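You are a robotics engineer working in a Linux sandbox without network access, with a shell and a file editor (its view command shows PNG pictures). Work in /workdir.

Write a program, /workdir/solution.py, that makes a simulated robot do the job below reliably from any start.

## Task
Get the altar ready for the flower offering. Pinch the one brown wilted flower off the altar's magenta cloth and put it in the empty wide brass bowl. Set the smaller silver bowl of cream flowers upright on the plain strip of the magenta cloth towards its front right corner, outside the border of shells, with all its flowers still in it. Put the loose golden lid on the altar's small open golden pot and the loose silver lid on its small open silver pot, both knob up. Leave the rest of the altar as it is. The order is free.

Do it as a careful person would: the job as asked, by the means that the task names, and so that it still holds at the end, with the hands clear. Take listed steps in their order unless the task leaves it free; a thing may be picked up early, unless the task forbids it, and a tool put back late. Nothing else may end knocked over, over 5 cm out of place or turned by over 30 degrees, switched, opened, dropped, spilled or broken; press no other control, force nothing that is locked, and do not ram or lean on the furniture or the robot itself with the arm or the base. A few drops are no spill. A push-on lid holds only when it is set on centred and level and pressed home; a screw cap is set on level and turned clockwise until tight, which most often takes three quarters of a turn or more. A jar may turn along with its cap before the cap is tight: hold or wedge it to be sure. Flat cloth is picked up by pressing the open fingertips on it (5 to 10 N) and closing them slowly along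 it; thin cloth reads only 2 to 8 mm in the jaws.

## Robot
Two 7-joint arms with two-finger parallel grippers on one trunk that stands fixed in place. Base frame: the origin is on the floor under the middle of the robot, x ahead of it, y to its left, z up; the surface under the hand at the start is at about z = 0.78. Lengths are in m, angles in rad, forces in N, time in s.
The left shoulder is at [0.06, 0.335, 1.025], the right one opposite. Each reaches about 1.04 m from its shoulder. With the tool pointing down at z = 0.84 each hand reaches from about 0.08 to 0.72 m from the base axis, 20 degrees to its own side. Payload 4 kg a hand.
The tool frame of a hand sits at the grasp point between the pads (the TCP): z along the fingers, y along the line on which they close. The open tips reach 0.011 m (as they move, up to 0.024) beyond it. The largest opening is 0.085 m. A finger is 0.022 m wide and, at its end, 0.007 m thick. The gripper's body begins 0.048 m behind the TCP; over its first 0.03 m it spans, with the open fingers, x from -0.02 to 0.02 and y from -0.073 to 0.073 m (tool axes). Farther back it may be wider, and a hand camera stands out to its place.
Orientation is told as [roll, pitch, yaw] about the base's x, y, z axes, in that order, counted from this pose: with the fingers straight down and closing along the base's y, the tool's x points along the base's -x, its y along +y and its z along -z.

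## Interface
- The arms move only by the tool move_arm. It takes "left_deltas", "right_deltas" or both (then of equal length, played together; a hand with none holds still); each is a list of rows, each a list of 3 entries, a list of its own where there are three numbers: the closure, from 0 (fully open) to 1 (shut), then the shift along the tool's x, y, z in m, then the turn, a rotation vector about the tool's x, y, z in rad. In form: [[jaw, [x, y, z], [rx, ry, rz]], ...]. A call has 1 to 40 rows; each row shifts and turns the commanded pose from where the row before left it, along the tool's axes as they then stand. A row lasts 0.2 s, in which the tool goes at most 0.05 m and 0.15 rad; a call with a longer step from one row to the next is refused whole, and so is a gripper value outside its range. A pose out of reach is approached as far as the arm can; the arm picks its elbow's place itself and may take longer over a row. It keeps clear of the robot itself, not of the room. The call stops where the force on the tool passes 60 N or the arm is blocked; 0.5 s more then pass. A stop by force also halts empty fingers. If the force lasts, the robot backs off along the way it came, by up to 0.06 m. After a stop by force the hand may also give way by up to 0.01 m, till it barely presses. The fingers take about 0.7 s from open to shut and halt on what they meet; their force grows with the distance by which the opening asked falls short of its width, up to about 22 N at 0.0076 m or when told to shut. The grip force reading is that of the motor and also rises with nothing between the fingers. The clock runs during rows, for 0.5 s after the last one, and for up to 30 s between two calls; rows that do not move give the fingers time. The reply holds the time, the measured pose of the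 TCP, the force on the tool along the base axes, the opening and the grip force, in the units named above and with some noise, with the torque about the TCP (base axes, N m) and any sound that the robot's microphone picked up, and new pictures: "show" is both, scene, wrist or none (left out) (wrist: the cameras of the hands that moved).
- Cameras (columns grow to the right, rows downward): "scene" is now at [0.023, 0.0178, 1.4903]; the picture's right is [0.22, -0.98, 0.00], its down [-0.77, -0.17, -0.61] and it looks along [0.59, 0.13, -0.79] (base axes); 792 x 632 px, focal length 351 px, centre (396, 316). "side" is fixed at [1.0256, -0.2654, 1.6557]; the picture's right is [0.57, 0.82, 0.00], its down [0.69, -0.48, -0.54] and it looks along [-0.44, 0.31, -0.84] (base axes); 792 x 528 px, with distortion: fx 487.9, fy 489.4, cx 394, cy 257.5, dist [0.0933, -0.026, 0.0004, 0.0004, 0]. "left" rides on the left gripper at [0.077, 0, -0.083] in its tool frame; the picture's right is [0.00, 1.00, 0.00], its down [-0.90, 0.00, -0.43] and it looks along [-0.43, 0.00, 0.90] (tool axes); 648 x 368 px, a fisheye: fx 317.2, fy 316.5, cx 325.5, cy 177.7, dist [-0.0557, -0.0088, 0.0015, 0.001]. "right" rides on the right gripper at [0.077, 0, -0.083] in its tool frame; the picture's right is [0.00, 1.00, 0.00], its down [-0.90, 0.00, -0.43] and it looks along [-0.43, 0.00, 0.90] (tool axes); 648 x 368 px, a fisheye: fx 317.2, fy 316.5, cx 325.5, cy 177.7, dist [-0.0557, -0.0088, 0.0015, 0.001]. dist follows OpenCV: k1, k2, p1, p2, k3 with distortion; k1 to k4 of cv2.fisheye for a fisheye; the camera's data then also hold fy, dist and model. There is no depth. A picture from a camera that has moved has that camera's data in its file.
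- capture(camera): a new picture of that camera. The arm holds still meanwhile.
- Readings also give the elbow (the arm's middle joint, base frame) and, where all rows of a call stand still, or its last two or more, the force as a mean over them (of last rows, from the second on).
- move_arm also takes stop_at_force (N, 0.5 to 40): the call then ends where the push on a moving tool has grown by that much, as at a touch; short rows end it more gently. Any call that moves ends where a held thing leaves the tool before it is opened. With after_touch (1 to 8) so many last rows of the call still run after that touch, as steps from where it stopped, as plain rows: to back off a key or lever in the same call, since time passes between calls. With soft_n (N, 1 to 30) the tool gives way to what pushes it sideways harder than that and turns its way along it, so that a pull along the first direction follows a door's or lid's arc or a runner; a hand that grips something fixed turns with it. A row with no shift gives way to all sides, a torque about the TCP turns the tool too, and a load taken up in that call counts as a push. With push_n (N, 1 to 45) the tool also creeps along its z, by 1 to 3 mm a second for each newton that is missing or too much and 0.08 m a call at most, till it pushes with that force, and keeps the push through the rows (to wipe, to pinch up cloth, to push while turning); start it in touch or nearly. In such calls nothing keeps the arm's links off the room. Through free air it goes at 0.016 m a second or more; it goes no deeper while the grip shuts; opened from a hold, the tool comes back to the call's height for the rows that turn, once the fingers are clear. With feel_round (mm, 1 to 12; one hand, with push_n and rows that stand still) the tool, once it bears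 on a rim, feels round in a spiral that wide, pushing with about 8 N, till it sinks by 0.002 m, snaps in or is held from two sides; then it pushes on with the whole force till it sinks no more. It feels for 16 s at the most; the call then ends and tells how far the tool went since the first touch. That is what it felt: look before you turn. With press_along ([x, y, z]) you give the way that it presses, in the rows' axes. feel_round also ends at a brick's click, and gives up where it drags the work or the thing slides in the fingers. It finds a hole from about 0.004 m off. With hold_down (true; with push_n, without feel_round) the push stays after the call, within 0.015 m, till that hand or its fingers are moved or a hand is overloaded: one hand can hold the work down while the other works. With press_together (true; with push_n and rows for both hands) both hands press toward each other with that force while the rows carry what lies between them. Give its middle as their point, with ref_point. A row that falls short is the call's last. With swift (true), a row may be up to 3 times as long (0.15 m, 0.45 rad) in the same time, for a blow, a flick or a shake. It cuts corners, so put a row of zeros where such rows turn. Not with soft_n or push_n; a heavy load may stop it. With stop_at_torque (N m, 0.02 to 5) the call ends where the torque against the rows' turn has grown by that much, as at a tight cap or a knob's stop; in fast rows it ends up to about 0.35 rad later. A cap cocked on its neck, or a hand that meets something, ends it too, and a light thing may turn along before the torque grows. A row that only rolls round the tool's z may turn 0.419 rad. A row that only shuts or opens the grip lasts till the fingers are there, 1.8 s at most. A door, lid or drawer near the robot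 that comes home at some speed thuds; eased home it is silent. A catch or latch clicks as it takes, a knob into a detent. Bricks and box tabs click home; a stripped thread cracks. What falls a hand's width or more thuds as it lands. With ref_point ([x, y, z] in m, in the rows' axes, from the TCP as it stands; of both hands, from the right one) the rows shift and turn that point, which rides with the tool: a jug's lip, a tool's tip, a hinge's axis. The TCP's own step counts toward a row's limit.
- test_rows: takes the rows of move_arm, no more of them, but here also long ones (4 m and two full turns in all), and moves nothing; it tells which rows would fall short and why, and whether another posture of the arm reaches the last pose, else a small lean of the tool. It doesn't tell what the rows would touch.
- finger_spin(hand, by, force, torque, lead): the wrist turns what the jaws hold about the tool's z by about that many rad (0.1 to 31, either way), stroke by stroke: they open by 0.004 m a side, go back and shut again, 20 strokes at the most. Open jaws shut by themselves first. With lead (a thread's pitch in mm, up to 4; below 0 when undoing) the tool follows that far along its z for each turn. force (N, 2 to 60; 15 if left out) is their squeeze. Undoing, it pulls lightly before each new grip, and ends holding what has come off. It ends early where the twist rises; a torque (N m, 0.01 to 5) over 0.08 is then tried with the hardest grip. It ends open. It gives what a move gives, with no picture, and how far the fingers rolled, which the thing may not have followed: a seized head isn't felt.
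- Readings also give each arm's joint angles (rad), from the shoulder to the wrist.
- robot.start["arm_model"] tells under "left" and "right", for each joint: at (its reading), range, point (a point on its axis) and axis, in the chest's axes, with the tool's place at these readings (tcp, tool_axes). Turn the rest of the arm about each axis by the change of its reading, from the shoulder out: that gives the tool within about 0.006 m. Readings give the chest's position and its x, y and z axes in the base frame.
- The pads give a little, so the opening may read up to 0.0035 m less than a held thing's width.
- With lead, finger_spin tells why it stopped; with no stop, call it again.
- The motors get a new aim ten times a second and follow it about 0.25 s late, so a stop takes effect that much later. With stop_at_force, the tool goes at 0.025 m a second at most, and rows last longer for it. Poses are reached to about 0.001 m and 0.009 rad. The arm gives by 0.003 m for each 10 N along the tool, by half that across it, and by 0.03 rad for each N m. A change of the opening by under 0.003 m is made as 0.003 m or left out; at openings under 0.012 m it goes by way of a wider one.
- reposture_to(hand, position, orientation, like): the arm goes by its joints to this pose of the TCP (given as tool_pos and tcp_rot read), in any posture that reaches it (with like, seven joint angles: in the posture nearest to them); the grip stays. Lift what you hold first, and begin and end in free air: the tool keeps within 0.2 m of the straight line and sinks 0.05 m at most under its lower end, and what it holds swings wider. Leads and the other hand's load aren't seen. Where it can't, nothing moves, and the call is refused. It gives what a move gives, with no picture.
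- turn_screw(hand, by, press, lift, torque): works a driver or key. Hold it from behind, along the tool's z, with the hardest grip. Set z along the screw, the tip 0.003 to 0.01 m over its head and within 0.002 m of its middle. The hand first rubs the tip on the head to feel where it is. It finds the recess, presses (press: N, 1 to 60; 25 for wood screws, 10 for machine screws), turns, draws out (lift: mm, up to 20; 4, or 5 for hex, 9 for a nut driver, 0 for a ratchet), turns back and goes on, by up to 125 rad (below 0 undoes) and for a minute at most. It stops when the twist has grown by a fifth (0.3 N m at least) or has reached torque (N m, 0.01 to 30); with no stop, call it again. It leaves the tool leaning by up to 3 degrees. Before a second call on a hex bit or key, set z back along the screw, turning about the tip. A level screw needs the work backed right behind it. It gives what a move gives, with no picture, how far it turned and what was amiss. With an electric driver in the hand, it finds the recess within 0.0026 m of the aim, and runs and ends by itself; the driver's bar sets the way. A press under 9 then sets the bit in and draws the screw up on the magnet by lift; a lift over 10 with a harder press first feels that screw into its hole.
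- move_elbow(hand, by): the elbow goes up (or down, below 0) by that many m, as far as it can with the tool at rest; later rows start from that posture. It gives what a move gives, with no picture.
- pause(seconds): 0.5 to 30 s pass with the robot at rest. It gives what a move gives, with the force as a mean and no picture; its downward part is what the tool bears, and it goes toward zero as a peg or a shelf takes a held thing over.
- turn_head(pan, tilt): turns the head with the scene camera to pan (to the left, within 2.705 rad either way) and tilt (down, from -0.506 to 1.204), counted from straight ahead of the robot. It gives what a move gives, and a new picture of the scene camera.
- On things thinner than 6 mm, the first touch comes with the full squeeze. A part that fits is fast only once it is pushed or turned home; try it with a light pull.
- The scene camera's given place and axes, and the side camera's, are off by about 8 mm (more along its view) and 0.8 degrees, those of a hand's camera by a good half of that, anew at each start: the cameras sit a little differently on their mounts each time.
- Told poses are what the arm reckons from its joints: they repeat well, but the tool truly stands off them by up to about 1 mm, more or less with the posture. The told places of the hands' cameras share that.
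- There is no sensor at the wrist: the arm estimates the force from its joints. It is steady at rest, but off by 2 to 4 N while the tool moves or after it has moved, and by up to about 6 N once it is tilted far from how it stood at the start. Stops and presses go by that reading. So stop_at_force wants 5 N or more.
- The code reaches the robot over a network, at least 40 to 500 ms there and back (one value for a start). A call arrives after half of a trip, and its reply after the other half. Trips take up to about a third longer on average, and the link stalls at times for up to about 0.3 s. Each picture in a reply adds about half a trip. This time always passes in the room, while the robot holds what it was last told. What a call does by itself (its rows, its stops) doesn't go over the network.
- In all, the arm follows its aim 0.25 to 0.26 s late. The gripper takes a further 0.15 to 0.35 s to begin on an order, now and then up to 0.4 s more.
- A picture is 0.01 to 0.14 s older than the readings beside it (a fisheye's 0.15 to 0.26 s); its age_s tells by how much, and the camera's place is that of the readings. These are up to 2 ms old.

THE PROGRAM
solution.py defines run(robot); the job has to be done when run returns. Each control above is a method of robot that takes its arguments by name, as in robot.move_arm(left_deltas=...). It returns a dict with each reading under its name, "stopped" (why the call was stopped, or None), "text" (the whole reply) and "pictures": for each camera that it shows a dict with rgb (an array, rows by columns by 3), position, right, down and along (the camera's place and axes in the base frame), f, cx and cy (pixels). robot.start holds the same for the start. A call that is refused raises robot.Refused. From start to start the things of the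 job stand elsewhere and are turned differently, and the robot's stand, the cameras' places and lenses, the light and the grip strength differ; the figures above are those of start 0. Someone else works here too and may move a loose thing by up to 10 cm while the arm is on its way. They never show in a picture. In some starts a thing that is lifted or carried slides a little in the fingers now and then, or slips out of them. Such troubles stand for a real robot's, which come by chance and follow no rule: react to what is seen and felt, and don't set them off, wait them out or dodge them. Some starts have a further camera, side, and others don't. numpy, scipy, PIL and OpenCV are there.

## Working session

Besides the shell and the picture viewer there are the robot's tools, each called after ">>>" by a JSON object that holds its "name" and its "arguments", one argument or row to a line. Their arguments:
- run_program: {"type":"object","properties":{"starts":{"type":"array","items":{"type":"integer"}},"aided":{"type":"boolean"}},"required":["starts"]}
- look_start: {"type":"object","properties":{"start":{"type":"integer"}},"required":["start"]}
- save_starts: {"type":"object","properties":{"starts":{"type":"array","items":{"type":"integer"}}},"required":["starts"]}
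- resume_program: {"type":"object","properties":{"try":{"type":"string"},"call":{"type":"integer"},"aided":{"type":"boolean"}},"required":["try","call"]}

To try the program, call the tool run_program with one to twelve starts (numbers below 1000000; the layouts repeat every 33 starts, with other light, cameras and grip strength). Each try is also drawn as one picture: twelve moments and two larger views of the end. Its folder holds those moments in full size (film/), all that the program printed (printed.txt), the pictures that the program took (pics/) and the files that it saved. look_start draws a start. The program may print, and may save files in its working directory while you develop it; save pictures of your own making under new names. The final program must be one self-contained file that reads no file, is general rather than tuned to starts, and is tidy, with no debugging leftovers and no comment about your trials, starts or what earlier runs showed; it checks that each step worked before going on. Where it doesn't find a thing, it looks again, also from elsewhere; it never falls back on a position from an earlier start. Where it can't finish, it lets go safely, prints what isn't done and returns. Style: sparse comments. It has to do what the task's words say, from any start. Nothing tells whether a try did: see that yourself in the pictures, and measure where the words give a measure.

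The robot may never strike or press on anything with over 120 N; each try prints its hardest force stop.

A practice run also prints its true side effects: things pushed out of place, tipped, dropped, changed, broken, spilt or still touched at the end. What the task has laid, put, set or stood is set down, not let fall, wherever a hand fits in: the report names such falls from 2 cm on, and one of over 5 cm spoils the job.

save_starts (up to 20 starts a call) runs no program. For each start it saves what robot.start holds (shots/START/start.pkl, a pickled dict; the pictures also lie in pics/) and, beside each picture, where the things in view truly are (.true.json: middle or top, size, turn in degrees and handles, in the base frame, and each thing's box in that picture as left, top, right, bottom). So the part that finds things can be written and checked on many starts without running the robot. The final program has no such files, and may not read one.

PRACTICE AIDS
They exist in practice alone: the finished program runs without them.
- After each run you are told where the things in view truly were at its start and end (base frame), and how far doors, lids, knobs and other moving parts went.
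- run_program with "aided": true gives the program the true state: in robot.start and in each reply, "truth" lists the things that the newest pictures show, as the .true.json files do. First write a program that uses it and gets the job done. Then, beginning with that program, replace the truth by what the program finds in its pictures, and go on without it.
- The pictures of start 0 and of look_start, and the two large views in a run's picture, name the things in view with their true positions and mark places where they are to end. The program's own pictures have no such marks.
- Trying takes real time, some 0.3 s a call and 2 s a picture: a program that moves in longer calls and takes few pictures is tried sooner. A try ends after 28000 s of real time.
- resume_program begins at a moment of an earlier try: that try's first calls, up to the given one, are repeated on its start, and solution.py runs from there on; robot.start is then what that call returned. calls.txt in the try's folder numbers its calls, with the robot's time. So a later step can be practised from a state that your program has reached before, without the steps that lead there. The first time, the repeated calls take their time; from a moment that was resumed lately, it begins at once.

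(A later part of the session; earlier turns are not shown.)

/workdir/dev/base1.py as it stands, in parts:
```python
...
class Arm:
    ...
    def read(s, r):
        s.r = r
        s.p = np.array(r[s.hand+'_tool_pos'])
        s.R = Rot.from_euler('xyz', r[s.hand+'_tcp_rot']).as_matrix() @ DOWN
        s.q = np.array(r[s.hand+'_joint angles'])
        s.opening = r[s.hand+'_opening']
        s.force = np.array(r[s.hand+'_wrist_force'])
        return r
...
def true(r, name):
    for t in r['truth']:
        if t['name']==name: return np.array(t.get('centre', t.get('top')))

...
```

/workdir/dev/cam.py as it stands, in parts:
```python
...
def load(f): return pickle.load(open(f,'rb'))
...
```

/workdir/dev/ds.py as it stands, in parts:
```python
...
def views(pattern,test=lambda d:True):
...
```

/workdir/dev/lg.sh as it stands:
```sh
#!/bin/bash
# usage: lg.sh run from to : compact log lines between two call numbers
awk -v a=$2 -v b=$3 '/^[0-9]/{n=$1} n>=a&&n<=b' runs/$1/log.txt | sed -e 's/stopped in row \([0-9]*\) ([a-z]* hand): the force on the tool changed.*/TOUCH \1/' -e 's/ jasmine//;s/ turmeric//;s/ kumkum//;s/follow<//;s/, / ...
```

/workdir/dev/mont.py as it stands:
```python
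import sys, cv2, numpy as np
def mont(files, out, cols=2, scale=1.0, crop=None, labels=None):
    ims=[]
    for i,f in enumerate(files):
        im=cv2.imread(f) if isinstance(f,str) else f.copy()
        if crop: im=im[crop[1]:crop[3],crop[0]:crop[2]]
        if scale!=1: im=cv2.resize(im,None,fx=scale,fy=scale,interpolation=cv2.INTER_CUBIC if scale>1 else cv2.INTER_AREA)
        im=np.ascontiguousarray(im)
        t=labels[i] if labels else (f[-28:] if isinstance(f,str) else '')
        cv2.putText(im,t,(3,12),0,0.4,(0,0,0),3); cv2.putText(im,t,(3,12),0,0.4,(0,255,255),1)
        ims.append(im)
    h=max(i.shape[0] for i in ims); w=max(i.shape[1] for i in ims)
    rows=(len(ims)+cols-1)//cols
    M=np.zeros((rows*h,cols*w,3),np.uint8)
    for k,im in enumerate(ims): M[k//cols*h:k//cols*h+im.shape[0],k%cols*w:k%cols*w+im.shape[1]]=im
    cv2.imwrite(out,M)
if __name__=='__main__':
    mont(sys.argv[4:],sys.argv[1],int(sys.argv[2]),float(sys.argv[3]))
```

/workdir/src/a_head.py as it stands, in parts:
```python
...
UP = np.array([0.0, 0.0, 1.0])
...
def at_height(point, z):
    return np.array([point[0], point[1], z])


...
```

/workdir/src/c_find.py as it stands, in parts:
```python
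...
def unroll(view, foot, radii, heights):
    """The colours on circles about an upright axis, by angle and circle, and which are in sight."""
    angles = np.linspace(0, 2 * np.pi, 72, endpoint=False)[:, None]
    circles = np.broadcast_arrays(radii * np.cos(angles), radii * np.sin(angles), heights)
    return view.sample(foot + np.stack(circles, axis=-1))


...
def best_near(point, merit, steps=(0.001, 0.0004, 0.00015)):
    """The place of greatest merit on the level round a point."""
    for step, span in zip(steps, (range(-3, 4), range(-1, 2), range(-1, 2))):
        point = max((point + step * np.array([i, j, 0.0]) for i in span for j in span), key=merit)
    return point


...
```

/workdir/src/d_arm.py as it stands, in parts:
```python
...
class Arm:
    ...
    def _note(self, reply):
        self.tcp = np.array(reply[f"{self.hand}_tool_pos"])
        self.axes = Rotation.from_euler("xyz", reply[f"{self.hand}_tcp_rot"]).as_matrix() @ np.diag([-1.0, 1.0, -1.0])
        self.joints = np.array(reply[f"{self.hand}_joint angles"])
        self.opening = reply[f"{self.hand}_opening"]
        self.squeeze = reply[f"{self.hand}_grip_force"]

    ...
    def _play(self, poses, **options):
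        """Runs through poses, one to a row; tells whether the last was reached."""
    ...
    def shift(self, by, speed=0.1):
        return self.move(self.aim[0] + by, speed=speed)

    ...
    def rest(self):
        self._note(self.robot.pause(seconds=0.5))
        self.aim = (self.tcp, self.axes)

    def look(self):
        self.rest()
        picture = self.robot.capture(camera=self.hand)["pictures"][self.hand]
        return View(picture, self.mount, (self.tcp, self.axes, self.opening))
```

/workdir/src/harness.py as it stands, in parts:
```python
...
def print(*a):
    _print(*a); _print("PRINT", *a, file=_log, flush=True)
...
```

>>> {"name": "resume_program", "arguments": {
  "try": "013_start3",
  "call": 32,
  "aided": true
}}

```text
start 3: the program ran to its end; ended at 327 s after 175 calls; force stops 0; side effects: wilted flower broken; picture: runs/014_start3/film.png
truly, at the start (base frame, m): wilted jasmine flower middle [0.704, -0.302, 0.857], turned 154.0 degrees; brass offering bowl middle [0.496, -0.191, 0.802], turned -31.0 degrees; small flower bowl middle [0.62, -0.101, 0.797], turned -90.0 degrees; magenta cloth top [0.765, -0.313, 0.855], turned -92.0 degrees; golden turmeric pot lid middle [0.511, 0.111, 0.792], turned 107.0 degrees; golden turmeric pot middle [0.76, 0.116, 0.868], turned -47.0 degrees; silver kumkum pot lid middle [0.37, 0.162, 0.799], turned 82.0 degrees; silver kumkum pot middle [0.859, 0.117, 0.867], turned 55.0 degrees; white tube rack middle [0.517, -0.475, 0.9], turned -88.0 degrees; shallow white basket middle [0.517, -0.475, 0.953], turned -88.0 degrees; cream jasmine flower middle [0.602, -0.101, 0.808], turned -24.0 degrees; teaspoon middle [0.495, -0.015, 0.787], turned -82.0 degrees; cream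 jasmine flower middle [0.614, -0.119, 0.808], turned 13.0 degrees; cream jasmine flower middle [0.604, -0.109, 0.802], turned -178.0 degrees; cowrie shell middle [0.708, 0.04, 0.86], turned 92.0 degrees; cowrie shell middle [0.696, -0.223, 0.86], turned 92.0 degrees
truly, at the end (base frame, m): wilted jasmine flower middle [0.704, -0.301, 0.857], turned 156.0 degrees; brass offering bowl middle [0.496, -0.191, 0.802], turned -31.0 degrees; small flower bowl middle [0.62, -0.101, 0.797], turned -90.0 degrees; magenta cloth top [0.765, -0.313, 0.855], turned -92.0 degrees; golden turmeric pot lid middle [0.511, 0.111, 0.792], turned 107.0 degrees; golden turmeric pot middle [0.76, 0.116, 0.868], turned -47.0 degrees; silver kumkum pot lid middle [0.37, 0.162, 0.799], turned 82.0 degrees; silver kumkum pot middle [0.859, 0.117, 0.867], turned 55.0 degrees; cowrie shell middle [0.705, -0.243, 0.86], turned -1.0 degrees; cowrie shell middle [0.731, -0.243, 0.859], turned 177.0 degrees; cowrie shell middle [0.754, -0.247, 0.86], turned 176.0 degrees; cowrie shell middle [0.696, -0.223, 0.86], turned 92.0 degrees; cowrie shell middle [0.783, -0.247, 0.861], turned 177.0 degrees; cowrie shell middle [0.698, -0.198, 0.859], turned 87.0 degrees; tiny red bangle middle [0.746, -0.199, 0.856], turned -59.0 degrees; tiny red bangle middle [0.771, -0.208, 0.856], turned -93.0 degrees
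settle [np.float64(-0.3)]

W 0.0195: s -0.2 0.4 0.6 0.3 1.6 s 0.0 0.7 0.6 0.3 1.3 s -0.2 0.9 0.8 0.6 0.3 s -0.1 1.7 1.2 0.6 0.4 s -0.0 0.0 1.5 0.6 0.7 s 0.1 0.6 0.6 1.1 1.5 lift 0.877 0.0197 0.6 
W 0.0192: s 0.0 0.7 1.9 1.0 0.9 s -0.0 2.0 0.9 0.6 1.8 s 0.0 1.2 0.5 2.4 1.0 s -0.1 0.9 1.8 1.0 0.8 s 0.1 1.8 1.1 0.9 2.0 s 0.1 1.1 0.1 1.6 0.8 lift 0.877 0.0197 1.6 
W 0.0189: s 0.3 1.9 0.0 BROKE 1 0.0191
```

>>> {"name": "resume_program", "arguments": {
  "try": "013_start7",
  "call": 32,
  "aided": true
}}

```text
start 7: the program ran to its end; ended at 362 s after 204 calls; force stops 0; side effects: wilted flower broken; picture: runs/015_start7/film.png
truly, at the start (base frame, m): wilted jasmine flower middle [0.702, -0.205, 0.858], turned -58.0 degrees; brass offering bowl middle [0.515, -0.085, 0.802], turned -90.0 degrees; small flower bowl middle [0.62, -0.001, 0.797], turned -90.0 degrees; magenta cloth top [0.765, -0.213, 0.855], turned -92.0 degrees; golden turmeric pot lid middle [0.377, 0.132, 0.792], turned 69.0 degrees; golden turmeric pot middle [0.711, 0.196, 0.868], turned 5.0 degrees; silver kumkum pot lid middle [0.332, 0.334, 0.799], turned 115.0 degrees; silver kumkum pot middle [0.803, 0.211, 0.867], turned -105.0 degrees; white tube rack middle [0.517, -0.375, 0.9], turned -88.0 degrees; shallow white basket middle [0.517, -0.375, 0.953], turned -88.0 degrees; soap paste dish middle [0.51, -0.578, 0.787], turned -90.0 degrees; steel water jug middle [0.55, -0.68, 0.843], turned -90.0 degrees; teaspoon middle [0.495, 0.085, 0.787], turned -82.0 degrees; cowrie shell middle [0.708, 0.14, 0.86], turned 92.0 degrees; cowrie shell middle [0.706, 0.118, 0.859], turned 93.0 degrees; cowrie shell middle [0.707, 0.088, 0.86], turned -97.0 degrees
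truly, at the end (base frame, m): wilted jasmine flower middle [0.711, -0.205, 0.857], turned -26.0 degrees; brass offering bowl middle [0.515, -0.085, 0.802], turned -90.0 degrees; small flower bowl middle [0.62, -0.001, 0.797], turned -90.0 degrees; magenta cloth top [0.765, -0.213, 0.855], turned -92.0 degrees; golden turmeric pot lid middle [0.377, 0.132, 0.792], turned 69.0 degrees; golden turmeric pot middle [0.711, 0.196, 0.868], turned 6.0 degrees; silver kumkum pot lid middle [0.332, 0.334, 0.799], turned 115.0 degrees; silver kumkum pot middle [0.803, 0.211, 0.867], turned -105.0 degrees; cowrie shell middle [0.706, -0.144, 0.86], turned 1.0 degrees; cowrie shell middle [0.731, -0.143, 0.859], turned 177.0 degrees; cowrie shell middle [0.754, -0.147, 0.86], turned 176.0 degrees; cowrie shell middle [0.697, -0.125, 0.86], turned 93.0 degrees; cowrie shell middle [0.783, -0.147, 0.861], turned 177.0 degrees; cowrie shell middle [0.699, -0.1, 0.859], turned 89.0 degrees; tiny red bangle middle [0.746, -0.099, 0.856], turned -59.0 degrees; tiny red bangle middle [0.771, -0.108, 0.856], turned -93.0 degrees
settle [np.float64(-1.5), np.float64(-1.4), np.float64(-0.5), np.float64(-0.4)]

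W 0.0195: s -0.8 -0.8 -0.8 -0.7 5.0 6.8 6.7/t11 4.3 s -1.1 -1.1 -0.9 -0.8 6.7 0.0 0.0 0.1 s -1.5 -1.5 -0.9 -0.7 0.1 0.1 0.1 0.0 s -0.8 -0.8 -0.8 -0.8 4.9 4.8 3.2/t35 5.7 s -1.0 -1.0 -0.9 -0.9 7.7 1.6/t6 5.1 7.1 s -1.8 -1.8 -0.7 0.5 1.1 0.3 0.4 0.7 lift 0.878 0.0199 0.3 
W 0.0192: s -1.0 -1.0 -1.0 -1.0 5.9 7.8 2.1/t5 5.0/t6 s -1.1 -1.1 -0.9 -0.9 1.6/t8 3.3 6.5 0.1/t5 s -1.5 -1.4 -1.4 -0.4 0.0 0.1 0.1 0.1 s -1.1 -1.0 -1.0 -1.0 0.4 0.1 1.1 0.3 s -1.0 -1.0 -1.0 -1.1 0.7 0.5 0.1/t4 0.0 s -1.6 -1.5 -1.5 -0.5 0.0 0.1 0.1 0.1 lift 0.857 0.0192 0.1
```

```bash
cd /workdir && cat > /tmp/exp.py <<'EOF'

def run(robot):
    import pickle, collections
    rng=np.random.default_rng(1)
    arm = Arm(robot,'right'); arm.width=0.032
    def T():
        r = robot.pause(seconds=0.5); arm._note(r)
        l = {t['name']:t for t in r['truth']}['wilted jasmine flower']
        return np.array(l['centre']), l['tilt']
    z=arm.tcp[2]+0.0018
    arm.shift(0.008*UP); arm.rest()
    for _ in range(3):
        arm.shift((z-arm.tcp[2])*UP,0.03); print('dz',round((arm.tcp[2]-z)*1000,1),end=' ')
    base=arm.aim[0]
    for w,n in ((.0197,30),(.0195,90),(.0193,60),(.0191,45),(.0189,30)):
        G=[];O=collections.Counter(); zeros=0
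        for i in range(n):
            arm.width=w+(.0034,.0045,.008)[i%3]
            arm._play([arm.aim]*4+[(base+arm.axes[:,1]*rng.uniform(-.001,.001),arm.aim[1])]*2)
            r=robot.move_arm(right_deltas=[[1-w/.085,[0,0,0],[0,0,0]]]*3); arm.width=w; arm._note(r)
            G.append(arm.squeeze); O[arm.opening]+=1
            zeros=zeros+1 if arm.squeeze<0.35 else 0
            if r['stopped'] or zeros>9: print('\nBROKE',w,i,r['stopped'],G[-14:],dict(O)); return
        print('\nW',w,'pct',np.percentile(G,[5,15,30,50,70,90,100]).round(1),dict(O),end=' ')
        arm.shift(0.02*UP); l,t=T(); print('lift',l[2],t,arm.opening,arm.squeeze,end=' ')
        aim=arm.aim; v=arm.look(); arm.aim=aim
        pickle.dump(dict(picture=v.picture,tool=v.tool,l=l),open(f'h{w}.pkl','wb'))
        arm.shift(-0.02*UP,0.03); print('dz',round((arm.tcp[2]-z)*1000,1),end=' ')
EOF
cat src/a_head.py src/b_view.py src/d_arm.py /tmp/exp.py > solution.py && python3 -c "import solution"
```

```text
(no output)
```

>>> {"name": "resume_program", "arguments": {
  "try": "013_start25",
  "call": 32,
  "aided": true
}}

```text
start 25: the program ran to its end; ended at 124 s after 25 calls; force stops 0; side effects: none; picture: runs/016_start25/film.png
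truly, at the start (base frame, m): wilted jasmine flower middle [0.72, -0.191, 0.857], turned -90.0 degrees; brass offering bowl middle [0.515, -0.085, 0.802], turned -90.0 degrees; small flower bowl middle [0.62, -0.001, 0.797], turned -90.0 degrees; magenta cloth top [0.765, -0.213, 0.855], turned -92.0 degrees; golden turmeric pot lid middle [0.426, 0.055, 0.792], turned -54.0 degrees; golden turmeric pot middle [0.729, 0.202, 0.868], turned -51.0 degrees; silver kumkum pot lid middle [0.318, 0.197, 0.799], turned -15.0 degrees; silver kumkum pot middle [0.805, 0.213, 0.867], turned -51.0 degrees; white tube rack middle [0.517, -0.375, 0.9], turned -88.0 degrees; shallow white basket middle [0.517, -0.375, 0.953], turned -88.0 degrees; teaspoon middle [0.495, 0.085, 0.787], turned -82.0 degrees; cowrie shell middle [0.696, -0.123, 0.86], turned 92.0 degrees; cowrie shell middle [0.698, -0.098, 0.859], turned 87.0 degrees; cowrie shell middle [0.706, -0.143, 0.86], turned -1.0 degrees; cowrie shell middle [0.699, -0.072, 0.86], turned -93.0 degrees; cream jasmine flower middle [0.614, -0.019, 0.808], turned 13.0 degrees
truly, at the end (base frame, m): wilted jasmine flower middle [0.72, -0.19, 0.857], turned -95.0 degrees; brass offering bowl middle [0.515, -0.085, 0.802], turned -90.0 degrees; small flower bowl middle [0.62, -0.001, 0.797], turned -90.0 degrees; magenta cloth top [0.765, -0.213, 0.855], turned -92.0 degrees; golden turmeric pot lid middle [0.426, 0.055, 0.792], turned -54.0 degrees; golden turmeric pot middle [0.729, 0.202, 0.868], turned -51.0 degrees; silver kumkum pot lid middle [0.318, 0.197, 0.799], turned -15.0 degrees; silver kumkum pot middle [0.805, 0.213, 0.867], turned -51.0 degrees; cowrie shell middle [0.731, -0.143, 0.859], turned 177.0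 degrees; cowrie shell middle [0.706, -0.143, 0.86], turned -1.0 degrees; cowrie shell middle [0.754, -0.147, 0.86], turned 176.0 degrees; cowrie shell middle [0.696, -0.123, 0.86], turned 92.0 degrees; cowrie shell middle [0.783, -0.147, 0.861], turned 177.0 degrees; cowrie shell middle [0.698, -0.098, 0.859], turned 87.0 degrees; tiny red bangle middle [0.746, -0.099, 0.856], turned -59.0 degrees; tiny red bangle middle [0.771, -0.108, 0.856], turned -93.0 degrees
dz -0.1 dz 0.1 dz 0.1 
BROKE 0.0197 9 None [0.0, 0.0, 0.0, 0.1, 0.1, 0.1, 0.0, 0.0, 0.1, 0.1] {0.0199: 6, 0.0204: 4}
```

>>> {"name": "resume_program", "arguments": {
  "try": "013_start7",
  "call": 32,
  "aided": true
}}

```text
start 7: the program ran to its end; ended at 115 s after 29 calls; force stops 0; side effects: none; picture: runs/017_start7/film.png
truly, at the start (base frame, m): wilted jasmine flower middle [0.702, -0.205, 0.858], turned -58.0 degrees; brass offering bowl middle [0.515, -0.085, 0.802], turned -90.0 degrees; small flower bowl middle [0.62, -0.001, 0.797], turned -90.0 degrees; magenta cloth top [0.765, -0.213, 0.855], turned -92.0 degrees; golden turmeric pot lid middle [0.377, 0.132, 0.792], turned 69.0 degrees; golden turmeric pot middle [0.711, 0.196, 0.868], turned 5.0 degrees; silver kumkum pot lid middle [0.332, 0.334, 0.799], turned 115.0 degrees; silver kumkum pot middle [0.803, 0.211, 0.867], turned -105.0 degrees; white tube rack middle [0.517, -0.375, 0.9], turned -88.0 degrees; shallow white basket middle [0.517, -0.375, 0.953], turned -88.0 degrees; soap paste dish middle [0.51, -0.578, 0.787], turned -90.0 degrees; steel water jug middle [0.55, -0.68, 0.843], turned -90.0 degrees; teaspoon middle [0.495, 0.085, 0.787], turned -82.0 degrees; cowrie shell middle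 [0.708, 0.14, 0.86], turned 92.0 degrees; cowrie shell middle [0.706, 0.118, 0.859], turned 93.0 degrees; cowrie shell middle [0.707, 0.088, 0.86], turned -97.0 degrees
truly, at the end (base frame, m): wilted jasmine flower middle [0.702, -0.206, 0.858], turned -53.0 degrees; brass offering bowl middle [0.515, -0.085, 0.802], turned -90.0 degrees; small flower bowl middle [0.62, -0.001, 0.797], turned -90.0 degrees; magenta cloth top [0.765, -0.213, 0.855], turned -92.0 degrees; golden turmeric pot lid middle [0.377, 0.132, 0.792], turned 69.0 degrees; golden turmeric pot middle [0.711, 0.196, 0.868], turned 5.0 degrees; silver kumkum pot lid middle [0.332, 0.334, 0.799], turned 115.0 degrees; silver kumkum pot middle [0.803, 0.211, 0.867], turned -105.0 degrees; cowrie shell middle [0.706, -0.143, 0.86], turned -1.0 degrees; cowrie shell middle [0.731, -0.143, 0.859], turned 177.0 degrees; cowrie shell middle [0.754, -0.147, 0.86], turned 176.0 degrees; cowrie shell middle [0.696, -0.123, 0.86], turned 92.0 degrees; cowrie shell middle [0.783, -0.147, 0.861], turned 177.0 degrees; cowrie shell middle [0.698, -0.098, 0.859], turned 87.0 degrees; tiny red bangle middle [0.746, -0.099, 0.856], turned -59.0 degrees; tiny red bangle middle [0.771, -0.108, 0.856], turned -93.0 degrees
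dz 0.3 dz 0.5 dz -0.3 
BROKE 0.0197 11 None [0.5, 0.5, 0.3, 0.0, 0.1, 0.1, 0.1, 0.1, 0.1, 0.1, 0.1, 0.1] {0.0197: 1, 0.0199: 11}
```

```bash
cd /workdir && sed -i 's/((.0197,30),(.0195,90),(.0193,60),(.0191,45),(.0189,30))/((.0195,24),(.0193,90),(.0191,60),(.0189,45),(.0187,30))/; s/zeros>9/zeros>24/; s/O\[arm.opening\]+=1/O[(i%3,arm.opening)]+=1/' /tmp/exp.py && sed -i 's/dict(O)/sorted(O.items())/g' /tmp/exp.py && cat src/a_head.py src/b_view.py src/d_arm.py /tmp/exp.py > solution.py && python3 -c "import solution"
```

```text
(no output)
```

>>> {"name": "resume_program", "arguments": {
  "try": "013_start25",
  "call": 32,
  "aided": true
}}

```text
start 25: the program ran to its end; ended at 374 s after 150 calls; force stops 0; side effects: wilted flower is still touched; picture: runs/018_start25/film.png
truly, at the start (base frame, m): wilted jasmine flower middle [0.72, -0.191, 0.857], turned -90.0 degrees; brass offering bowl middle [0.515, -0.085, 0.802], turned -90.0 degrees; small flower bowl middle [0.62, -0.001, 0.797], turned -90.0 degrees; magenta cloth top [0.765, -0.213, 0.855], turned -92.0 degrees; golden turmeric pot lid middle [0.426, 0.055, 0.792], turned -54.0 degrees; golden turmeric pot middle [0.729, 0.202, 0.868], turned -51.0 degrees; silver kumkum pot lid middle [0.318, 0.197, 0.799], turned -15.0 degrees; silver kumkum pot middle [0.805, 0.213, 0.867], turned -51.0 degrees; white tube rack middle [0.517, -0.375, 0.9], turned -88.0 degrees; shallow white basket middle [0.517, -0.375, 0.953], turned -88.0 degrees; teaspoon middle [0.495, 0.085, 0.787], turned -82.0 degrees; cowrie shell middle [0.696, -0.123, 0.86], turned 92.0 degrees; cowrie shell middle [0.698, -0.098, 0.859], turned 87.0 degrees; cowrie shell middle [0.706,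 -0.143, 0.86], turned -1.0 degrees; cowrie shell middle [0.699, -0.072, 0.86], turned -93.0 degrees; cream jasmine flower middle [0.614, -0.019, 0.808], turned 13.0 degrees
truly, at the end (base frame, m): wilted jasmine flower middle [0.721, -0.191, 0.858], turned -97.0 degrees; brass offering bowl middle [0.515, -0.085, 0.802], turned -90.0 degrees; small flower bowl middle [0.62, -0.001, 0.797], turned -90.0 degrees; magenta cloth top [0.765, -0.213, 0.855], turned -92.0 degrees; golden turmeric pot lid middle [0.426, 0.055, 0.792], turned -54.0 degrees; golden turmeric pot middle [0.729, 0.202, 0.868], turned -51.0 degrees; silver kumkum pot lid middle [0.318, 0.197, 0.799], turned -15.0 degrees; silver kumkum pot middle [0.805, 0.213, 0.867], turned -51.0 degrees; cowrie shell middle [0.731, -0.143, 0.859], turned 177.0 degrees; cowrie shell middle [0.706, -0.143, 0.86], turned -1.0 degrees; cowrie shell middle [0.754, -0.147, 0.86], turned 176.0 degrees; cowrie shell middle [0.696, -0.123, 0.86], turned 92.0 degrees; cowrie shell middle [0.783, -0.147, 0.861], turned 177.0 degrees; cowrie shell middle [0.698, -0.098, 0.859], turned 87.0 degrees; tiny red bangle middle [0.746, -0.099, 0.856], turned -59.0 degrees; cowrie shell middle [0.808, -0.149, 0.859], turned 177.0 degrees
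dz 0.6 dz -0.4 dz -0.4 
W 0.0195 pct [0.  0.  0.  0.1 0.1 0.5 0.9] [((0, 0.0196), 8), ((1, 0.0196), 8), ((2, 0.0196), 7), ((2, 0.0199), 1)] lift 0.857 0 0.0196 0.0 dz -0.3 
BROKE 0.0193 45 None [0.0, 0.0, 0.1, 0.2, 0.1, 0.0, 0.1, 0.1, 0.3, 0.1, 0.0, 0.1, 0.1, 0.0] [((0, 0.0192), 1), ((0, 0.0196), 13), ((0, 0.0199), 2), ((1, 0.0192), 1), ((1, 0.0196), 13), ((1, 0.0199), 1), ((2, 0.0196), 13), ((2, 0.0199), 2)]
```

>>> {"name": "resume_program", "arguments": {
  "try": "013_start7",
  "call": 32,
  "aided": true
}}

```text
start 7: the program ran to its end; ended at 254 s after 108 calls; force stops 0; side effects: altar cloth is still touched; picture: runs/019_start7/film.png
truly, at the start (base frame, m): wilted jasmine flower middle [0.702, -0.205, 0.858], turned -58.0 degrees; brass offering bowl middle [0.515, -0.085, 0.802], turned -90.0 degrees; small flower bowl middle [0.62, -0.001, 0.797], turned -90.0 degrees; magenta cloth top [0.765, -0.213, 0.855], turned -92.0 degrees; golden turmeric pot lid middle [0.377, 0.132, 0.792], turned 69.0 degrees; golden turmeric pot middle [0.711, 0.196, 0.868], turned 5.0 degrees; silver kumkum pot lid middle [0.332, 0.334, 0.799], turned 115.0 degrees; silver kumkum pot middle [0.803, 0.211, 0.867], turned -105.0 degrees; white tube rack middle [0.517, -0.375, 0.9], turned -88.0 degrees; shallow white basket middle [0.517, -0.375, 0.953], turned -88.0 degrees; soap paste dish middle [0.51, -0.578, 0.787], turned -90.0 degrees; steel water jug middle [0.55, -0.68, 0.843], turned -90.0 degrees; teaspoon middle [0.495, 0.085, 0.787], turned -82.0 degrees; cowrie shell middle [0.708, 0.14, 0.86], turned 92.0 degrees; cowrie shell middle [0.706, 0.118, 0.859], turned 93.0 degrees; cowrie shell middle [0.707, 0.088, 0.86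], turned -97.0 degrees
truly, at the end (base frame, m): wilted jasmine flower middle [0.704, -0.205, 0.857], turned -52.0 degrees; brass offering bowl middle [0.515, -0.085, 0.802], turned -90.0 degrees; small flower bowl middle [0.62, -0.001, 0.797], turned -90.0 degrees; magenta cloth top [0.765, -0.213, 0.855], turned -92.0 degrees; golden turmeric pot lid middle [0.377, 0.132, 0.792], turned 69.0 degrees; golden turmeric pot middle [0.711, 0.196, 0.868], turned 5.0 degrees; silver kumkum pot lid middle [0.332, 0.334, 0.799], turned 115.0 degrees; silver kumkum pot middle [0.803, 0.211, 0.867], turned -105.0 degrees; cowrie shell middle [0.706, -0.143, 0.86], turned -1.0 degrees; cowrie shell middle [0.731, -0.143, 0.859], turned 177.0 degrees; cowrie shell middle [0.754, -0.147, 0.86], turned 176.0 degrees; cowrie shell middle [0.696, -0.123, 0.86], turned 92.0 degrees; cowrie shell middle [0.783, -0.147, 0.861], turned 177.0 degrees; cowrie shell middle [0.698, -0.098, 0.859], turned 87.0 degrees; tiny red bangle middle [0.746, -0.099, 0.856], turned -59.0 degrees; tiny red bangle middle [0.771, -0.108, 0.856], turned -93.0 degrees
dz -0.1 dz 0.3 dz 0.2 
W 0.0195 pct [0.  0.  0.1 0.1 0.1 0.3 1.2] [((0, 0.0197), 1), ((0, 0.0199), 7), ((1, 0.0192), 1), ((1, 0.0199), 7), ((2, 0.0197), 1), ((2, 0.0199), 7)] lift 0.877 1 0.0197 1.1 dz -0.2 
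BROKE 0.0193 24 None [0.2, 0.0, 0.0, 0.1, 0.1, 0.0, 0.1, 0.1, 0.0, 0.0, 0.1, 0.1, 0.1, 0.1] [((0, 0.0197), 9), ((1, 0.0197), 8), ((2, 0.0197), 8)]
```

```bash
cd /workdir && for r in runs/00[6-9]* runs/010* runs/013*; do echo "== $r: $(grep -v END $r/printed.txt | sort | uniq -c | sed 's/  */ /g' | tr '\n' ';' | cut -c1-330)"; grep -h "left the tool" $r/log.txt 2>/dev/null | sed 's/ q \[[^]]*\]//; s/stopped in //; s/(.* hand): the held.*//' | cut -c1-140; done
```

```text
== runs/006_start0:  1 [{'name': 'wilted jasmine flower', 'centre': [0.719, -0.241, 0.867], 'size': [0.02, 0.02, 0.006], 'yaw': -90.0, 'tilt': 0, 'foot_top_z': [0.864, 0.87]}]; 1 [{'name': 'wilted jasmine flower', 'centre': [0.72, -0.241, 0.858], 'size': [0.02, 0.02, 0.006], 'yaw': -90.0, 'tilt': 1, 'foot_top_z': [0.855, 0.861]}]; 1 [{'name': 'wilt
== runs/007_start0:  1 T wilted jasmine flower [0.719, -0.241, 0.867] 0 [0.864, 0.87] -91.0; 1 T wilted jasmine flower [0.72, -0.241, 0.867] 0 [0.865, 0.87] -91.0; 1 right t20.4 at [ 0.7174 -0.2412 0.8811] err [0. 0. 0.] rot 0.0 F [-0.4 1.8 -0.3] op 0.0192 3.6; 1 right t25.2 at [ 0.7172 -0.2411 0.8911] err [-0.2 0.1 0. ] rot 0.0 F [-0.7 0.2 -0.5] o
== runs/008_start1: 
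== runs/008_start16: 
41 77.7 follow<move<shift r 3 [0.5612, -0.1359, 0.8116] w 0.0227 g 1.3 F [0.7, -0.7, -0.1] row 3 
== runs/009_start1:  1 after z 0.9224 Fz 4.0 lid [0.86, 0.144, 0.896] 0 pot [0.86, 0.146] 0; 1 after z 0.9228 Fz 4.7 lid [0.858, 0.12, 0.898] 3 pot [0.862, 0.119] 1; 1 after z 0.9253 Fz 4.4 lid [0.866, 0.138, 0.899] 2 pot [0.857, 0.119] 5; 1 after z 0.9275 Fz 4.1 lid [0.847, 0.145, 0.899] 1 pot [0.852, 0.146] 3; 1 after z 0.9278 Fz 4.7 lid [0.852, 
== runs/010_start11:  1 the golden lid slipped out of the fingers;
113 183.3 follow<travel<close_in l 17 [0.5451, 0.2642, 0.8738] w 0.0 g 18.6 F [-1.0, 1.5, 1.1] row 8 
== runs/010_start13: 
== runs/010_start15:  3 the left hand did not get where it should; 2 the pinch missed the flower; 1 the wilted flower slipped out of the fingers;
== runs/010_start2:  3 the pinch missed the flower;
37 63.3 follow<move<shift r 5 [0.7385, -0.2882, 0.9128] w 0.0175 g 0.1 F [0.6, 0.7, -2.4] row 3 
== runs/010_start25:  1 the grip missed the silver lid's knob;
== runs/010_start3:  2 the pinch missed the flower; 1 the silver lid slipped out of the fingers; 1 the wilted flower slipped out of the fingers;
34 65.6 grip<clear_flower<attempt r 3 [0.703, -0.3, 0.88] w 0.0249 g 1.4 F [-1.3, -0.5, 0.7] row 3 
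136 241.5 follow<travel<close_in l 27 [0.4941, 0.1574, 0.8664] w 0.0 g 29.0 F [-2.0, 0.3, 3.1] row 10 
== runs/010_start4:  1 the golden lid slipped out of the fingers;
113 193.6 follow<travel<close_in l 11 [0.6522, 0.1246, 0.9334] w 0.0 g 35.3 F [-0.1, -0.1, -0.3] heard: thud | row 11 
== runs/010_start5: 
== runs/010_start7:  1 the right hand did not get where it should; 1 the silver lid slipped out of the fingers;
50 91.3 follow<travel<set_bowl r 20 [0.6194, -0.0023, 0.8895] w 0.0168 g 0.1 F [0.3, 0.4, -0.4] row 6 
114 192.8 follow<travel<close_in l 28 [0.3704, 0.3758, 0.8596] w 0.0 g 32.4 F [-0.6, 0.6, 0.1] row 6 
== runs/010_start9: 
== runs/013_start11:  1 the golden lid is not on its pot; 3 the golden lid is nowhere to be seen; 1 the grip missed the golden lid's knob;
== runs/013_start15:  1 _run(_Spy(robot)); 1 got = runpy.run_path("solution.py")["run"](Robot()); 1 job.view_from(job.left, -0.03, 0.1, 0.47, 0.6); 1 raise Setback(f"the {arm.hand} hand did not get where it should"); 1 self.travel(arm, self.altar.place(x - self.altar.half[0], y, COUNTER + height) - axes @ CAMERA_IN_TOOL, axes); 1 ~~~~^^^^^^^^^^^^^; 
== runs/013_start16:  1 the golden lid is not on its pot; 4 the golden lid is nowhere to be seen;
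== runs/013_start25:  1 the golden lid is not on its pot; 1 the golden lid is not where it was; 3 the golden lid is nowhere to be seen;
== runs/013_start3:  1 the golden lid is not on its pot; 4 the golden lid is nowhere to be seen;
38 80.4 grip<pinch_flower<clear_flower r 3 [0.7025, -0.3019, 0.8813] w 0.0183 g 0.1 F [-0.9, 0.3, -1.4] row 3 
== runs/013_start7:  1 the golden lid is not on its pot; 4 the golden lid is nowhere to be seen; 5 the pinch missed the wilted flower;
```

```bash
cd /workdir && cat > /tmp/f2.py <<'EOF'
exec(open('/workdir/dev/ds.py').read())
def spectrum(view,place):
    rgb,seen=unroll(view,place,np.linspace(0.005,0.008,4),0.0)
    sh=np.log(rgb+20).mean(axis=1)
    return (np.abs(np.fft.rfft(sh,axis=0)/36)**2).sum(axis=1)
def petals(view,place):
    p=spectrum(view,place)
    return np.sqrt(p[5:8].sum())
def share(view,place):
    p=spectrum(view,place)
    return p[6]/(p[3:11].sum()+0.002)
rng=np.random.default_rng(0)
for v in views('013_* 010_* 008_*', lambda d:'lay_flower' in d['where'] or 'clear_flower' in d['where']):
    t=v.true.get('wilted flower')
    if not t: continue
    c=np.array(t['centre'])+[0,0,.001]
    kind='cloth' if .85<c[2]<.87 else 'bowl' if c[2]<.795 else 'held'
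    b=best_near(c,lambda q:share(v,q))
    if kind=='held': e=at_height(v.true['brass bowl']['centre'],.788)
    else: e=v.tool[0]+v.tool[1]@[0,0,.022]
    eb=best_near(e,lambda q:share(v,q))
    print(v.tag,kind,t['tilt'],'share',round(share(v,b),2),'amp',round(petals(v,b),2),np.round((b-c)[:2]*1000),np.sqrt(spectrum(v,b))[3:10].round(2),'| empty',round(share(v,eb),2),round(petals(v,eb),2))
EOF
python3 /tmp/f2.py | sort -k2,2
```

```text
008s16v010 bowl 0 share 0.4 amp 0.18 [0. 1.] [0.09 0.05 0.09 0.14 0.07 0.05 0.04] | empty 0.1 0.16
008s1v010 bowl 0 share 0.74 amp 0.14 [1. 1.] [0.03 0.03 0.02 0.13 0.02 0.03 0.03] | empty 0.06 0.12
010s11v010 bowl 0 share 0.58 amp 0.16 [0. 1.] [0.05 0.03 0.07 0.14 0.04 0.03 0.02] | empty 0.12 0.17
010s13v010 bowl 0 share 0.44 amp 0.12 [-1.  2.] [0.04 0.06 0.03 0.1  0.04 0.04 0.02] | empty 0.09 0.15
010s15v013 bowl 0 share 0.51 amp 0.27 [ 2. -1.] [0.05 0.1  0.12 0.23 0.07 0.04 0.1 ] | empty 0.03 0.01
010s15v018 bowl 0 share 0.59 amp 0.27 [ 3. -1.] [0.04 0.1  0.09 0.24 0.09 0.04 0.08] | empty 0.02 0.01
010s25v010 bowl 0 share 0.88 amp 0.27 [0. 1.] [0.03 0.05 0.02 0.26 0.04 0.02 0.04] | empty 0.07 0.13
010s4v010 bowl 0 share 0.29 amp 0.11 [-2.  1.] [0.07 0.07 0.06 0.09 0.02 0.03 0.02] | empty 0.11 0.17
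010s5v010 bowl 0 share 0.53 amp 0.16 [0. 1.] [0.05 0.06 0.06 0.15 0.03 0.07 0.04] | empty 0.16 0.19
010s7v010 bowl 0 share 0.42 amp 0.13 [-0. -1.] [0.08 0.07 0.05 0.12 0.04 0.02 0.04] | empty 0.12 0.17
010s9v010 bowl 0 share 0.49 amp 0.14 [1. 4.] [0.04 0.05 0.05 0.12 0.05 0.03 0.02] | empty 0.07 0.11
013s11v010 bowl 0 share 0.33 amp 0.15 [0. 1.] [0.07 0.07 0.09 0.12 0.04 0.06 0.05] | empty 0.12 0.17
013s15v010 bowl 0 share 0.34 amp 0.13 [ 3. -0.] [0.06 0.07 0.06 0.11 0.04 0.04 0.06] | empty 0.13 0.16
013s16v010 bowl 0 share 0.4 amp 0.16 [0. 1.] [0.09 0.04 0.08 0.12 0.07 0.02 0.03] | empty 0.11 0.17
013s25v010 bowl 0 share 0.86 amp 0.23 [1. 0.] [0.04 0.04 0.02 0.23 0.03 0.03 0.04] | empty 0.08 0.14
013s3v010 bowl 0 share 0.82 amp 0.27 [1. 1.] [0.04 0.06 0.02 0.26 0.02 0.06 0.06] | empty 0.13 0.17
008s16v008 cloth 0 share 0.8 amp 0.53 [-0.  1.] [0.12 0.17 0.03 0.52 0.05 0.08 0.05] | empty 0.32 0.21
008s16v009 cloth 3 share 0.51 amp 0.45 [-0.  2.] [0.1  0.22 0.16 0.39 0.15 0.12 0.1 ] | empty 0.51 0.45
008s1v008 cloth 0 share 0.71 amp 0.51 [-0.  2.] [0.15 0.17 0.08 0.5  0.03 0.12 0.08] | empty 0.34 0.2
008s1v009 cloth 9 share 0.43 amp 0.53 [0. 2.] [0.05 0.24 0.31 0.41 0.15 0.07 0.16] | empty 0.44 0.57
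010s11v008 cloth 0 share 0.62 amp 0.52 [-0.  1.] [0.2  0.25 0.09 0.51 0.08 0.08 0.13] | empty 0.19 0.11
010s11v009 cloth 9 share 0.72 amp 0.53 [0. 1.] [0.06 0.09 0.21 0.48 0.1  0.06 0.07] | empty 0.72 0.53
010s13v008 cloth 0 share 0.88 amp 0.55 [1. 2.] [0.08 0.11 0.06 0.54 0.07 0.05 0.03] | empty 0.3 0.17
010s13v009 cloth 9 share 0.5 amp 0.51 [1. 2.] [0.31 0.14 0.18 0.47 0.08 0.23 0.12] | empty 0.49 0.51
010s15v008 cloth 0 share 0.84 amp 0.55 [ 2. -0.] [0.12 0.14 0.08 0.54 0.04 0.06 0.06] | empty 0.24 0.12
010s25v008 cloth 0 share 0.75 amp 0.55 [-1.  1.] [0.14 0.2  0.05 0.54 0.07 0.08 0.08] | empty 0.31 0.21
010s25v009 cloth 9 share 0.54 amp 0.48 [ 1. -1.] [0.06 0.24 0.09 0.46 0.1  0.27 0.14] | empty 0.54 0.48
010s2v008 cloth 0 share 0.86 amp 0.52 [1. 2.] [0.09 0.14 0.04 0.51 0.03 0.03 0.09] | empty 0.14 0.05
010s2v013 cloth 16 share 0.52 amp 0.38 [-2. -0.] [0.18 0.18 0.11 0.35 0.08 0.11 0.11] | empty 0.33 0.19
010s2v018 cloth 1 share 0.48 amp 0.35 [-2.  1.] [0.14 0.23 0.06 0.34 0.07 0.16 0.12] | empty 0.16 0.1
010s3v008 cloth 0 share 0.9 amp 0.54 [1. 1.] [0.07 0.11 0.05 0.54 0.04 0.06 0.03] | empty 0.2 0.07
010s3v013 cloth 0 share 0.73 amp 0.48 [2. 1.] [0.08 0.16 0.07 0.48 0.03 0.17 0.1 ] | empty 0.21 0.04
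010s3v018 cloth 0 share 0.74 amp 0.47 [2. 1.] [0.1  0.14 0.07 0.46 0.06 0.17 0.07] | empty 0.2 0.17
010s4v008 cloth 1 share 0.86 amp 0.55 [ 3. -1.] [0.11 0.13 0.06 0.54 0.04 0.05 0.08] | empty 0.3 0.23
010s4v009 cloth 8 share 0.38 amp 0.53 [ 2. -1.] [0.27 0.04 0.33 0.39 0.15 0.12 0.14] | empty 0.38 0.53
010s5v008 cloth 0 share 0.77 amp 0.56 [-0.  1.] [0.13 0.19 0.03 0.55 0.08 0.11 0.08] | empty 0.36 0.2
010s5v009 cloth 3 share 0.48 amp 0.48 [ 1. -1.] [0.08 0.27 0.13 0.45 0.11 0.25 0.21] | empty 0.47 0.47
010s7v008 cloth 1 share 0.69 amp 0.5 [1. 0.] [0.06 0.25 0.08 0.48 0.08 0.14 0.07] | empty 0.2 0.2
010s7v009 cloth 9 share 0.51 amp 0.58 [3. 3.] [0.31 0.24 0.21 0.52 0.14 0.05 0.2 ] | empty 0.51 0.58
010s9v008 cloth 0 share 0.81 amp 0.56 [-0.  4.] [0.13 0.17 0.06 0.55 0.09 0.05 0.04] | empty 0.32 0.13
010s9v009 cloth 9 share 0.56 amp 0.54 [2. 2.] [0.13 0.33 0.1  0.52 0.12 0.11 0.12] | empty 0.56 0.55
013s11v008 cloth 0 share 0.76 amp 0.57 [-1.  1.] [0.14 0.22 0.05 0.56 0.04 0.06 0.04] | empty 0.34 0.19
013s15v008 cloth 0 share 0.85 amp 0.55 [ 2. -0.] [0.09 0.13 0.09 0.54 0.05 0.06 0.07] | empty 0.37 0.2
013s16v008 cloth 0 share 0.79 amp 0.55 [-0.  1.] [0.14 0.17 0.03 0.55 0.06 0.08 0.03] | empty 0.37 0.19
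013s25v008 cloth 0 share 0.78 amp 0.59 [-1.  1.] [0.12 0.21 0.05 0.59 0.05 0.1  0.02] | empty 0.28 0.21
013s3v008 cloth 0 share 0.89 amp 0.53 [1. 1.] [0.07 0.12 0.03 0.52 0.06 0.06 0.01] | empty 0.39 0.05
013s7v008 cloth 1 share 0.71 amp 0.51 [1. 0.] [0.05 0.22 0.13 0.49 0.04 0.13 0.09] | empty 0.26 0.25
013s7v011 cloth 91 share 0.31 amp 0.18 [ 0. -2.] [0.08 0.19 0.04 0.17 0.04 0.12 0.05] | empty 0.23 0.16
013s7v014 cloth 91 share 0.32 amp 0.18 [-0. -2.] [0.07 0.19 0.04 0.18 0.04 0.12 0.05] | empty 0.19 0.16
013s7v017 cloth 91 share 0.3 amp 0.19 [-0. -2.] [0.07 0.23 0.03 0.18 0.02 0.13 0.04] | empty 0.28 0.19
013s7v020 cloth 91 share 0.3 amp 0.18 [-1. -2.] [0.04 0.22 0.02 0.18 0.02 0.12 0.02] | empty 0.28 0.2
013s11v009 held 5 share 0.65 amp 0.59 [1. 0.] [0.11 0.21 0.21 0.54 0.14 0.06 0.03] | empty 0.12 0.03
013s15v009 held 6 share 0.45 amp 0.57 [ 2. -1.] [0.25 0.19 0.32 0.45 0.14 0.05 0.15] | empty 0.04 0.01
013s16v009 held 3 share 0.45 amp 0.49 [ 1. -1.] [0.05 0.29 0.13 0.44 0.16 0.28 0.15] | empty 0.01 0.01
013s25v009 held 6 share 0.53 amp 0.53 [0. 2.] [0.12 0.3  0.17 0.47 0.16 0.12 0.04] | empty 0.02 0.01
013s3v009 held 5 share 0.4 amp 0.45 [2. 0.] [0.12 0.29 0.17 0.39 0.14 0.25 0.05] | empty 0.1 0.02
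```

```bash
cd /workdir && dev/lg.sh 013_start15 84 400 q | grep -E "^[0-9]|PRINT" | grep -E "travel|PRINT" | sed 's/ w [0-9.]* g [0-9.]* F \[[^]]*\]//' | cut -c1-200 | head -40; python3 - <<'EOF'
import pickle,numpy as np
s=pickle.load(open('/workdir/shots/0/start.pkl','rb'))
m=s['arm_model']['left']
for k in m: print(k,np.round(m[k],3).tolist())
EOF
```

```text
86 172.0 travel<view_from l 6 [0.4883 0.1372 1.0095] q [0.3 0.2 -0.3 1.9 0.5 0.7 -0.9] 
89 179.3 travel<close_in l 11 [0.3952 0.3793 0.8574] q [-1.7 1.1 -1.2 2.4 0.6 0.3 1.0] 
95 195.5 travel<close_in l 40 [0.7236 0.0924 0.9276] q [0.5 0.7 0.2 1.7 -0.7 -0.1 0.5] 
96 198.8 travel<close_in l 13 [0.9181 0.1553 0.9876] q [0.3 0.9 0.4 0.9 -0.6 0.5 0.4] 
99 203.1 travel<cover l 6 [0.993 0.145 0.9876] q [0.2 1.3 0.6 0.0 -0.6 0.9 0.0] 
109 224.2 travel<close_in l 18 [0.3872 -0.042 0.8639] q [1.3 0.5 0.7 2.0 -0.7 0.5 0.7] 
115 237.4 travel<close_in l 23 [0.6756 0.1787 0.9348] q [0.7 0.8 0.8 1.4 -0.7 1.0 0.5] 
118 241.2 travel<cover l 5 [0.7238 0.1686 0.9327] q [0.6 0.9 0.8 1.1 -0.7 1.1 0.4] 
PRINT the golden lid is not on its pot
137 269.8 travel<view_from l 6 [0.7152 0.1327 1.1367] q [1.0 0.6 1.1 1.3 -0.6 0.9 0.1] 
140 275.1 travel<view_from l 7 [0.6219 0.1753 1.0011] q [1.0 0.5 1.1 1.7 -0.6 0.7 0.2] 
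143 280.4 travel<view_from l 9 [0.8753 0.1323 1.0372] q [0.7 1.0 1.0 0.9 -0.8 0.8 0.1] 
146 285.8 travel<view_from l 12 [0.488 0.1375 1.0106] q [1.6 0.4 1.4 1.9 -0.4 0.7 -0.0] 
149 290.5 travel<view_from l 8 [0.4958 -0.0633 1.0107] q [1.6 0.7 1.3 1.5 -0.5 1.0 -0.4] 
152 295.4 travel<view_from l 10 [0.3536 0.1785 1.0124] q [2.5 0.4 2.2 2.2 -0.3 0.8 -0.1] 
155 299.7 travel<view_from l 7 [0.3336 0.3597 1.0142] q [2.5 0.3 3.0 2.3 -0.3 0.8 0.6] 
158 305.8 travel<view_from l 13 [0.33 -0.0297 1.0113] q [2.1 0.6 1.5 1.8 -0.4 1.0 -0.6] left hand out of reach approached as far as the arm can: row 13 (row 13: the arm would meet the robot's body; sh
PRINT the left hand did not get where it should
161 309.7 travel<view_from l 3 [0.3311 -0.0416 1.0133] q [2.1 0.6 1.4 1.8 -0.3 1.0 -0.6] 
164 314.1 travel<view_from l 7 [0.4957 -0.062 1.011] q [1.6 0.7 1.2 1.5 -0.5 1.0 -0.4] 
167 319.2 travel<view_from l 9 [0.3533 0.1776 1.0117] q [2.6 0.4 2.2 2.2 -0.2 0.8 -0.2] 
170 323.4 travel<view_from l 6 [0.4881 0.1373 1.0113] q [1.6 0.3 1.3 1.9 -0.2 0.7 -0.2] 
173 327.8 travel<view_from l 6 [0.6223 0.1755 1.0002] q [1.0 0.5 0.9 1.7 -0.5 0.7 0.1] 
176 333.4 travel<view_from l 11 [0.3335 0.3599 1.0128] q [1.0 -0.6 0.7 2.3 0.6 0.9 -0.6] 
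179 339.7 travel<view_from l 14 [0.7167 0.1344 1.135] q [0.9 0.5 0.9 1.3 -0.3 0.8 -0.1] 
182 345.3 travel<view_from l 7 [0.8754 0.1328 1.0371] q [0.6 0.9 0.7 0.9 -0.5 0.7 -0.1] 
PRINT the golden lid is nowhere to be seen
187 351.9 travel<view_from l 3 [0.8757 0.1318 1.0365] q [0.6 0.9 0.7 0.9 -0.5 0.7 -0.1] 
190 357.1 travel<view_from l 7 [0.715 0.1345 1.1368] q [0.9 0.5 0.8 1.3 -0.3 0.8 -0.1] 
193 362.7 travel<view_from l 7 [0.6217 0.1752 1.0006] q [0.9 0.5 0.8 1.7 -0.3 0.7 -0.0] 
196 367.3 travel<view_from l 6 [0.4883 0.137 1.0108] q [1.4 0.2 1.1 1.9 -0.0 0.7 -0.4] 
199 372.2 travel<view_from l 8 [0.4954 -0.0637 1.0112] q [1.5 0.6 0.9 1.5 -0.2 0.9 -0.6] 
202 377.9 travel<view_from l 10 [0.3526 0.179 1.0131] q [1.9 -0.3 0.9 2.2 0.7 1.0 -1.4] 
205 382.9 travel<view_from l 8 [0.3304 -0.0414 1.0122] q [1.9 0.4 1.0 1.8 0.1 0.9 -1.0] 
208 388.7 travel<view_from l 12 [0.3335 0.3593 1.0125] q [1.6 -0.9 0.7 2.3 0.9 1.4 -1.2] 
PRINT the golden lid is nowhere to be seen
213 395.1 travel<view_from l 3 [0.3342 0.3589 1.0137] q [1.6 -0.9 0.7 2.3 0.9 1.4 -1.2] 
216 399.6 travel<view_from l 7 [0.3543 0.1775 1.014] q [2.0 -0.4 1.0 2.2 0.8 1.0 -1.4] 
219 404.4 travel<view_from l 6 [0.4883 0.1371 1.0098] q [2.7 -0.4 1.8 1.9 0.9 0.9 -1.3] 
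222 409.0 travel<view_from l 6 [0.6222 0.1751 1.0013] q [2.7 -0.6 2.0 1.7 1.1 1.0 -1.1] 
at [0.078, 0.245, -0.466, 1.277, 0.111, 1.642, 2.619]
range [[-3.054, 3.054], [-2.199, 2.199], [-3.054, 3.054], [0.035, 2.531], [-3.054, 3.054], [-2.042, 2.042], [-3.054, 3.054]]
point [[0.06, 0.33, -0.128], [0.06, 0.335, 0.0], [0.112, 0.338, 0.204], [0.16, 0.328, 0.409], [0.336, 0.219, 0.425], [0.428, 0.166, 0.432], [0.428, 0.166, 0.265]]
axis [[0.0, 0.0, -1.0], [0.078, 0.997, 0.0], [0.242, -0.019, 0.97], [0.504, 0.857, -0.109], [0.864, -0.499, 0.073], [0.5, 0.866, 0.001], [0.002, 0.0, -1.0]]Traceback (most recent call last):
  File "<stdin>", line 4, in <module>
    return _wrapfunc(a, 'round', decimals=decimals, out=out)
    return _wrapit(obj, method, *args, **kwds)
    result = getattr(arr, method)(*args, **kwds)
numpy._core._exceptions._UFuncOutputCastingError: Cannot cast ufunc 'multiply' output from dtype('float64') to dtype('bool') with casting rule 'same_kind'
```

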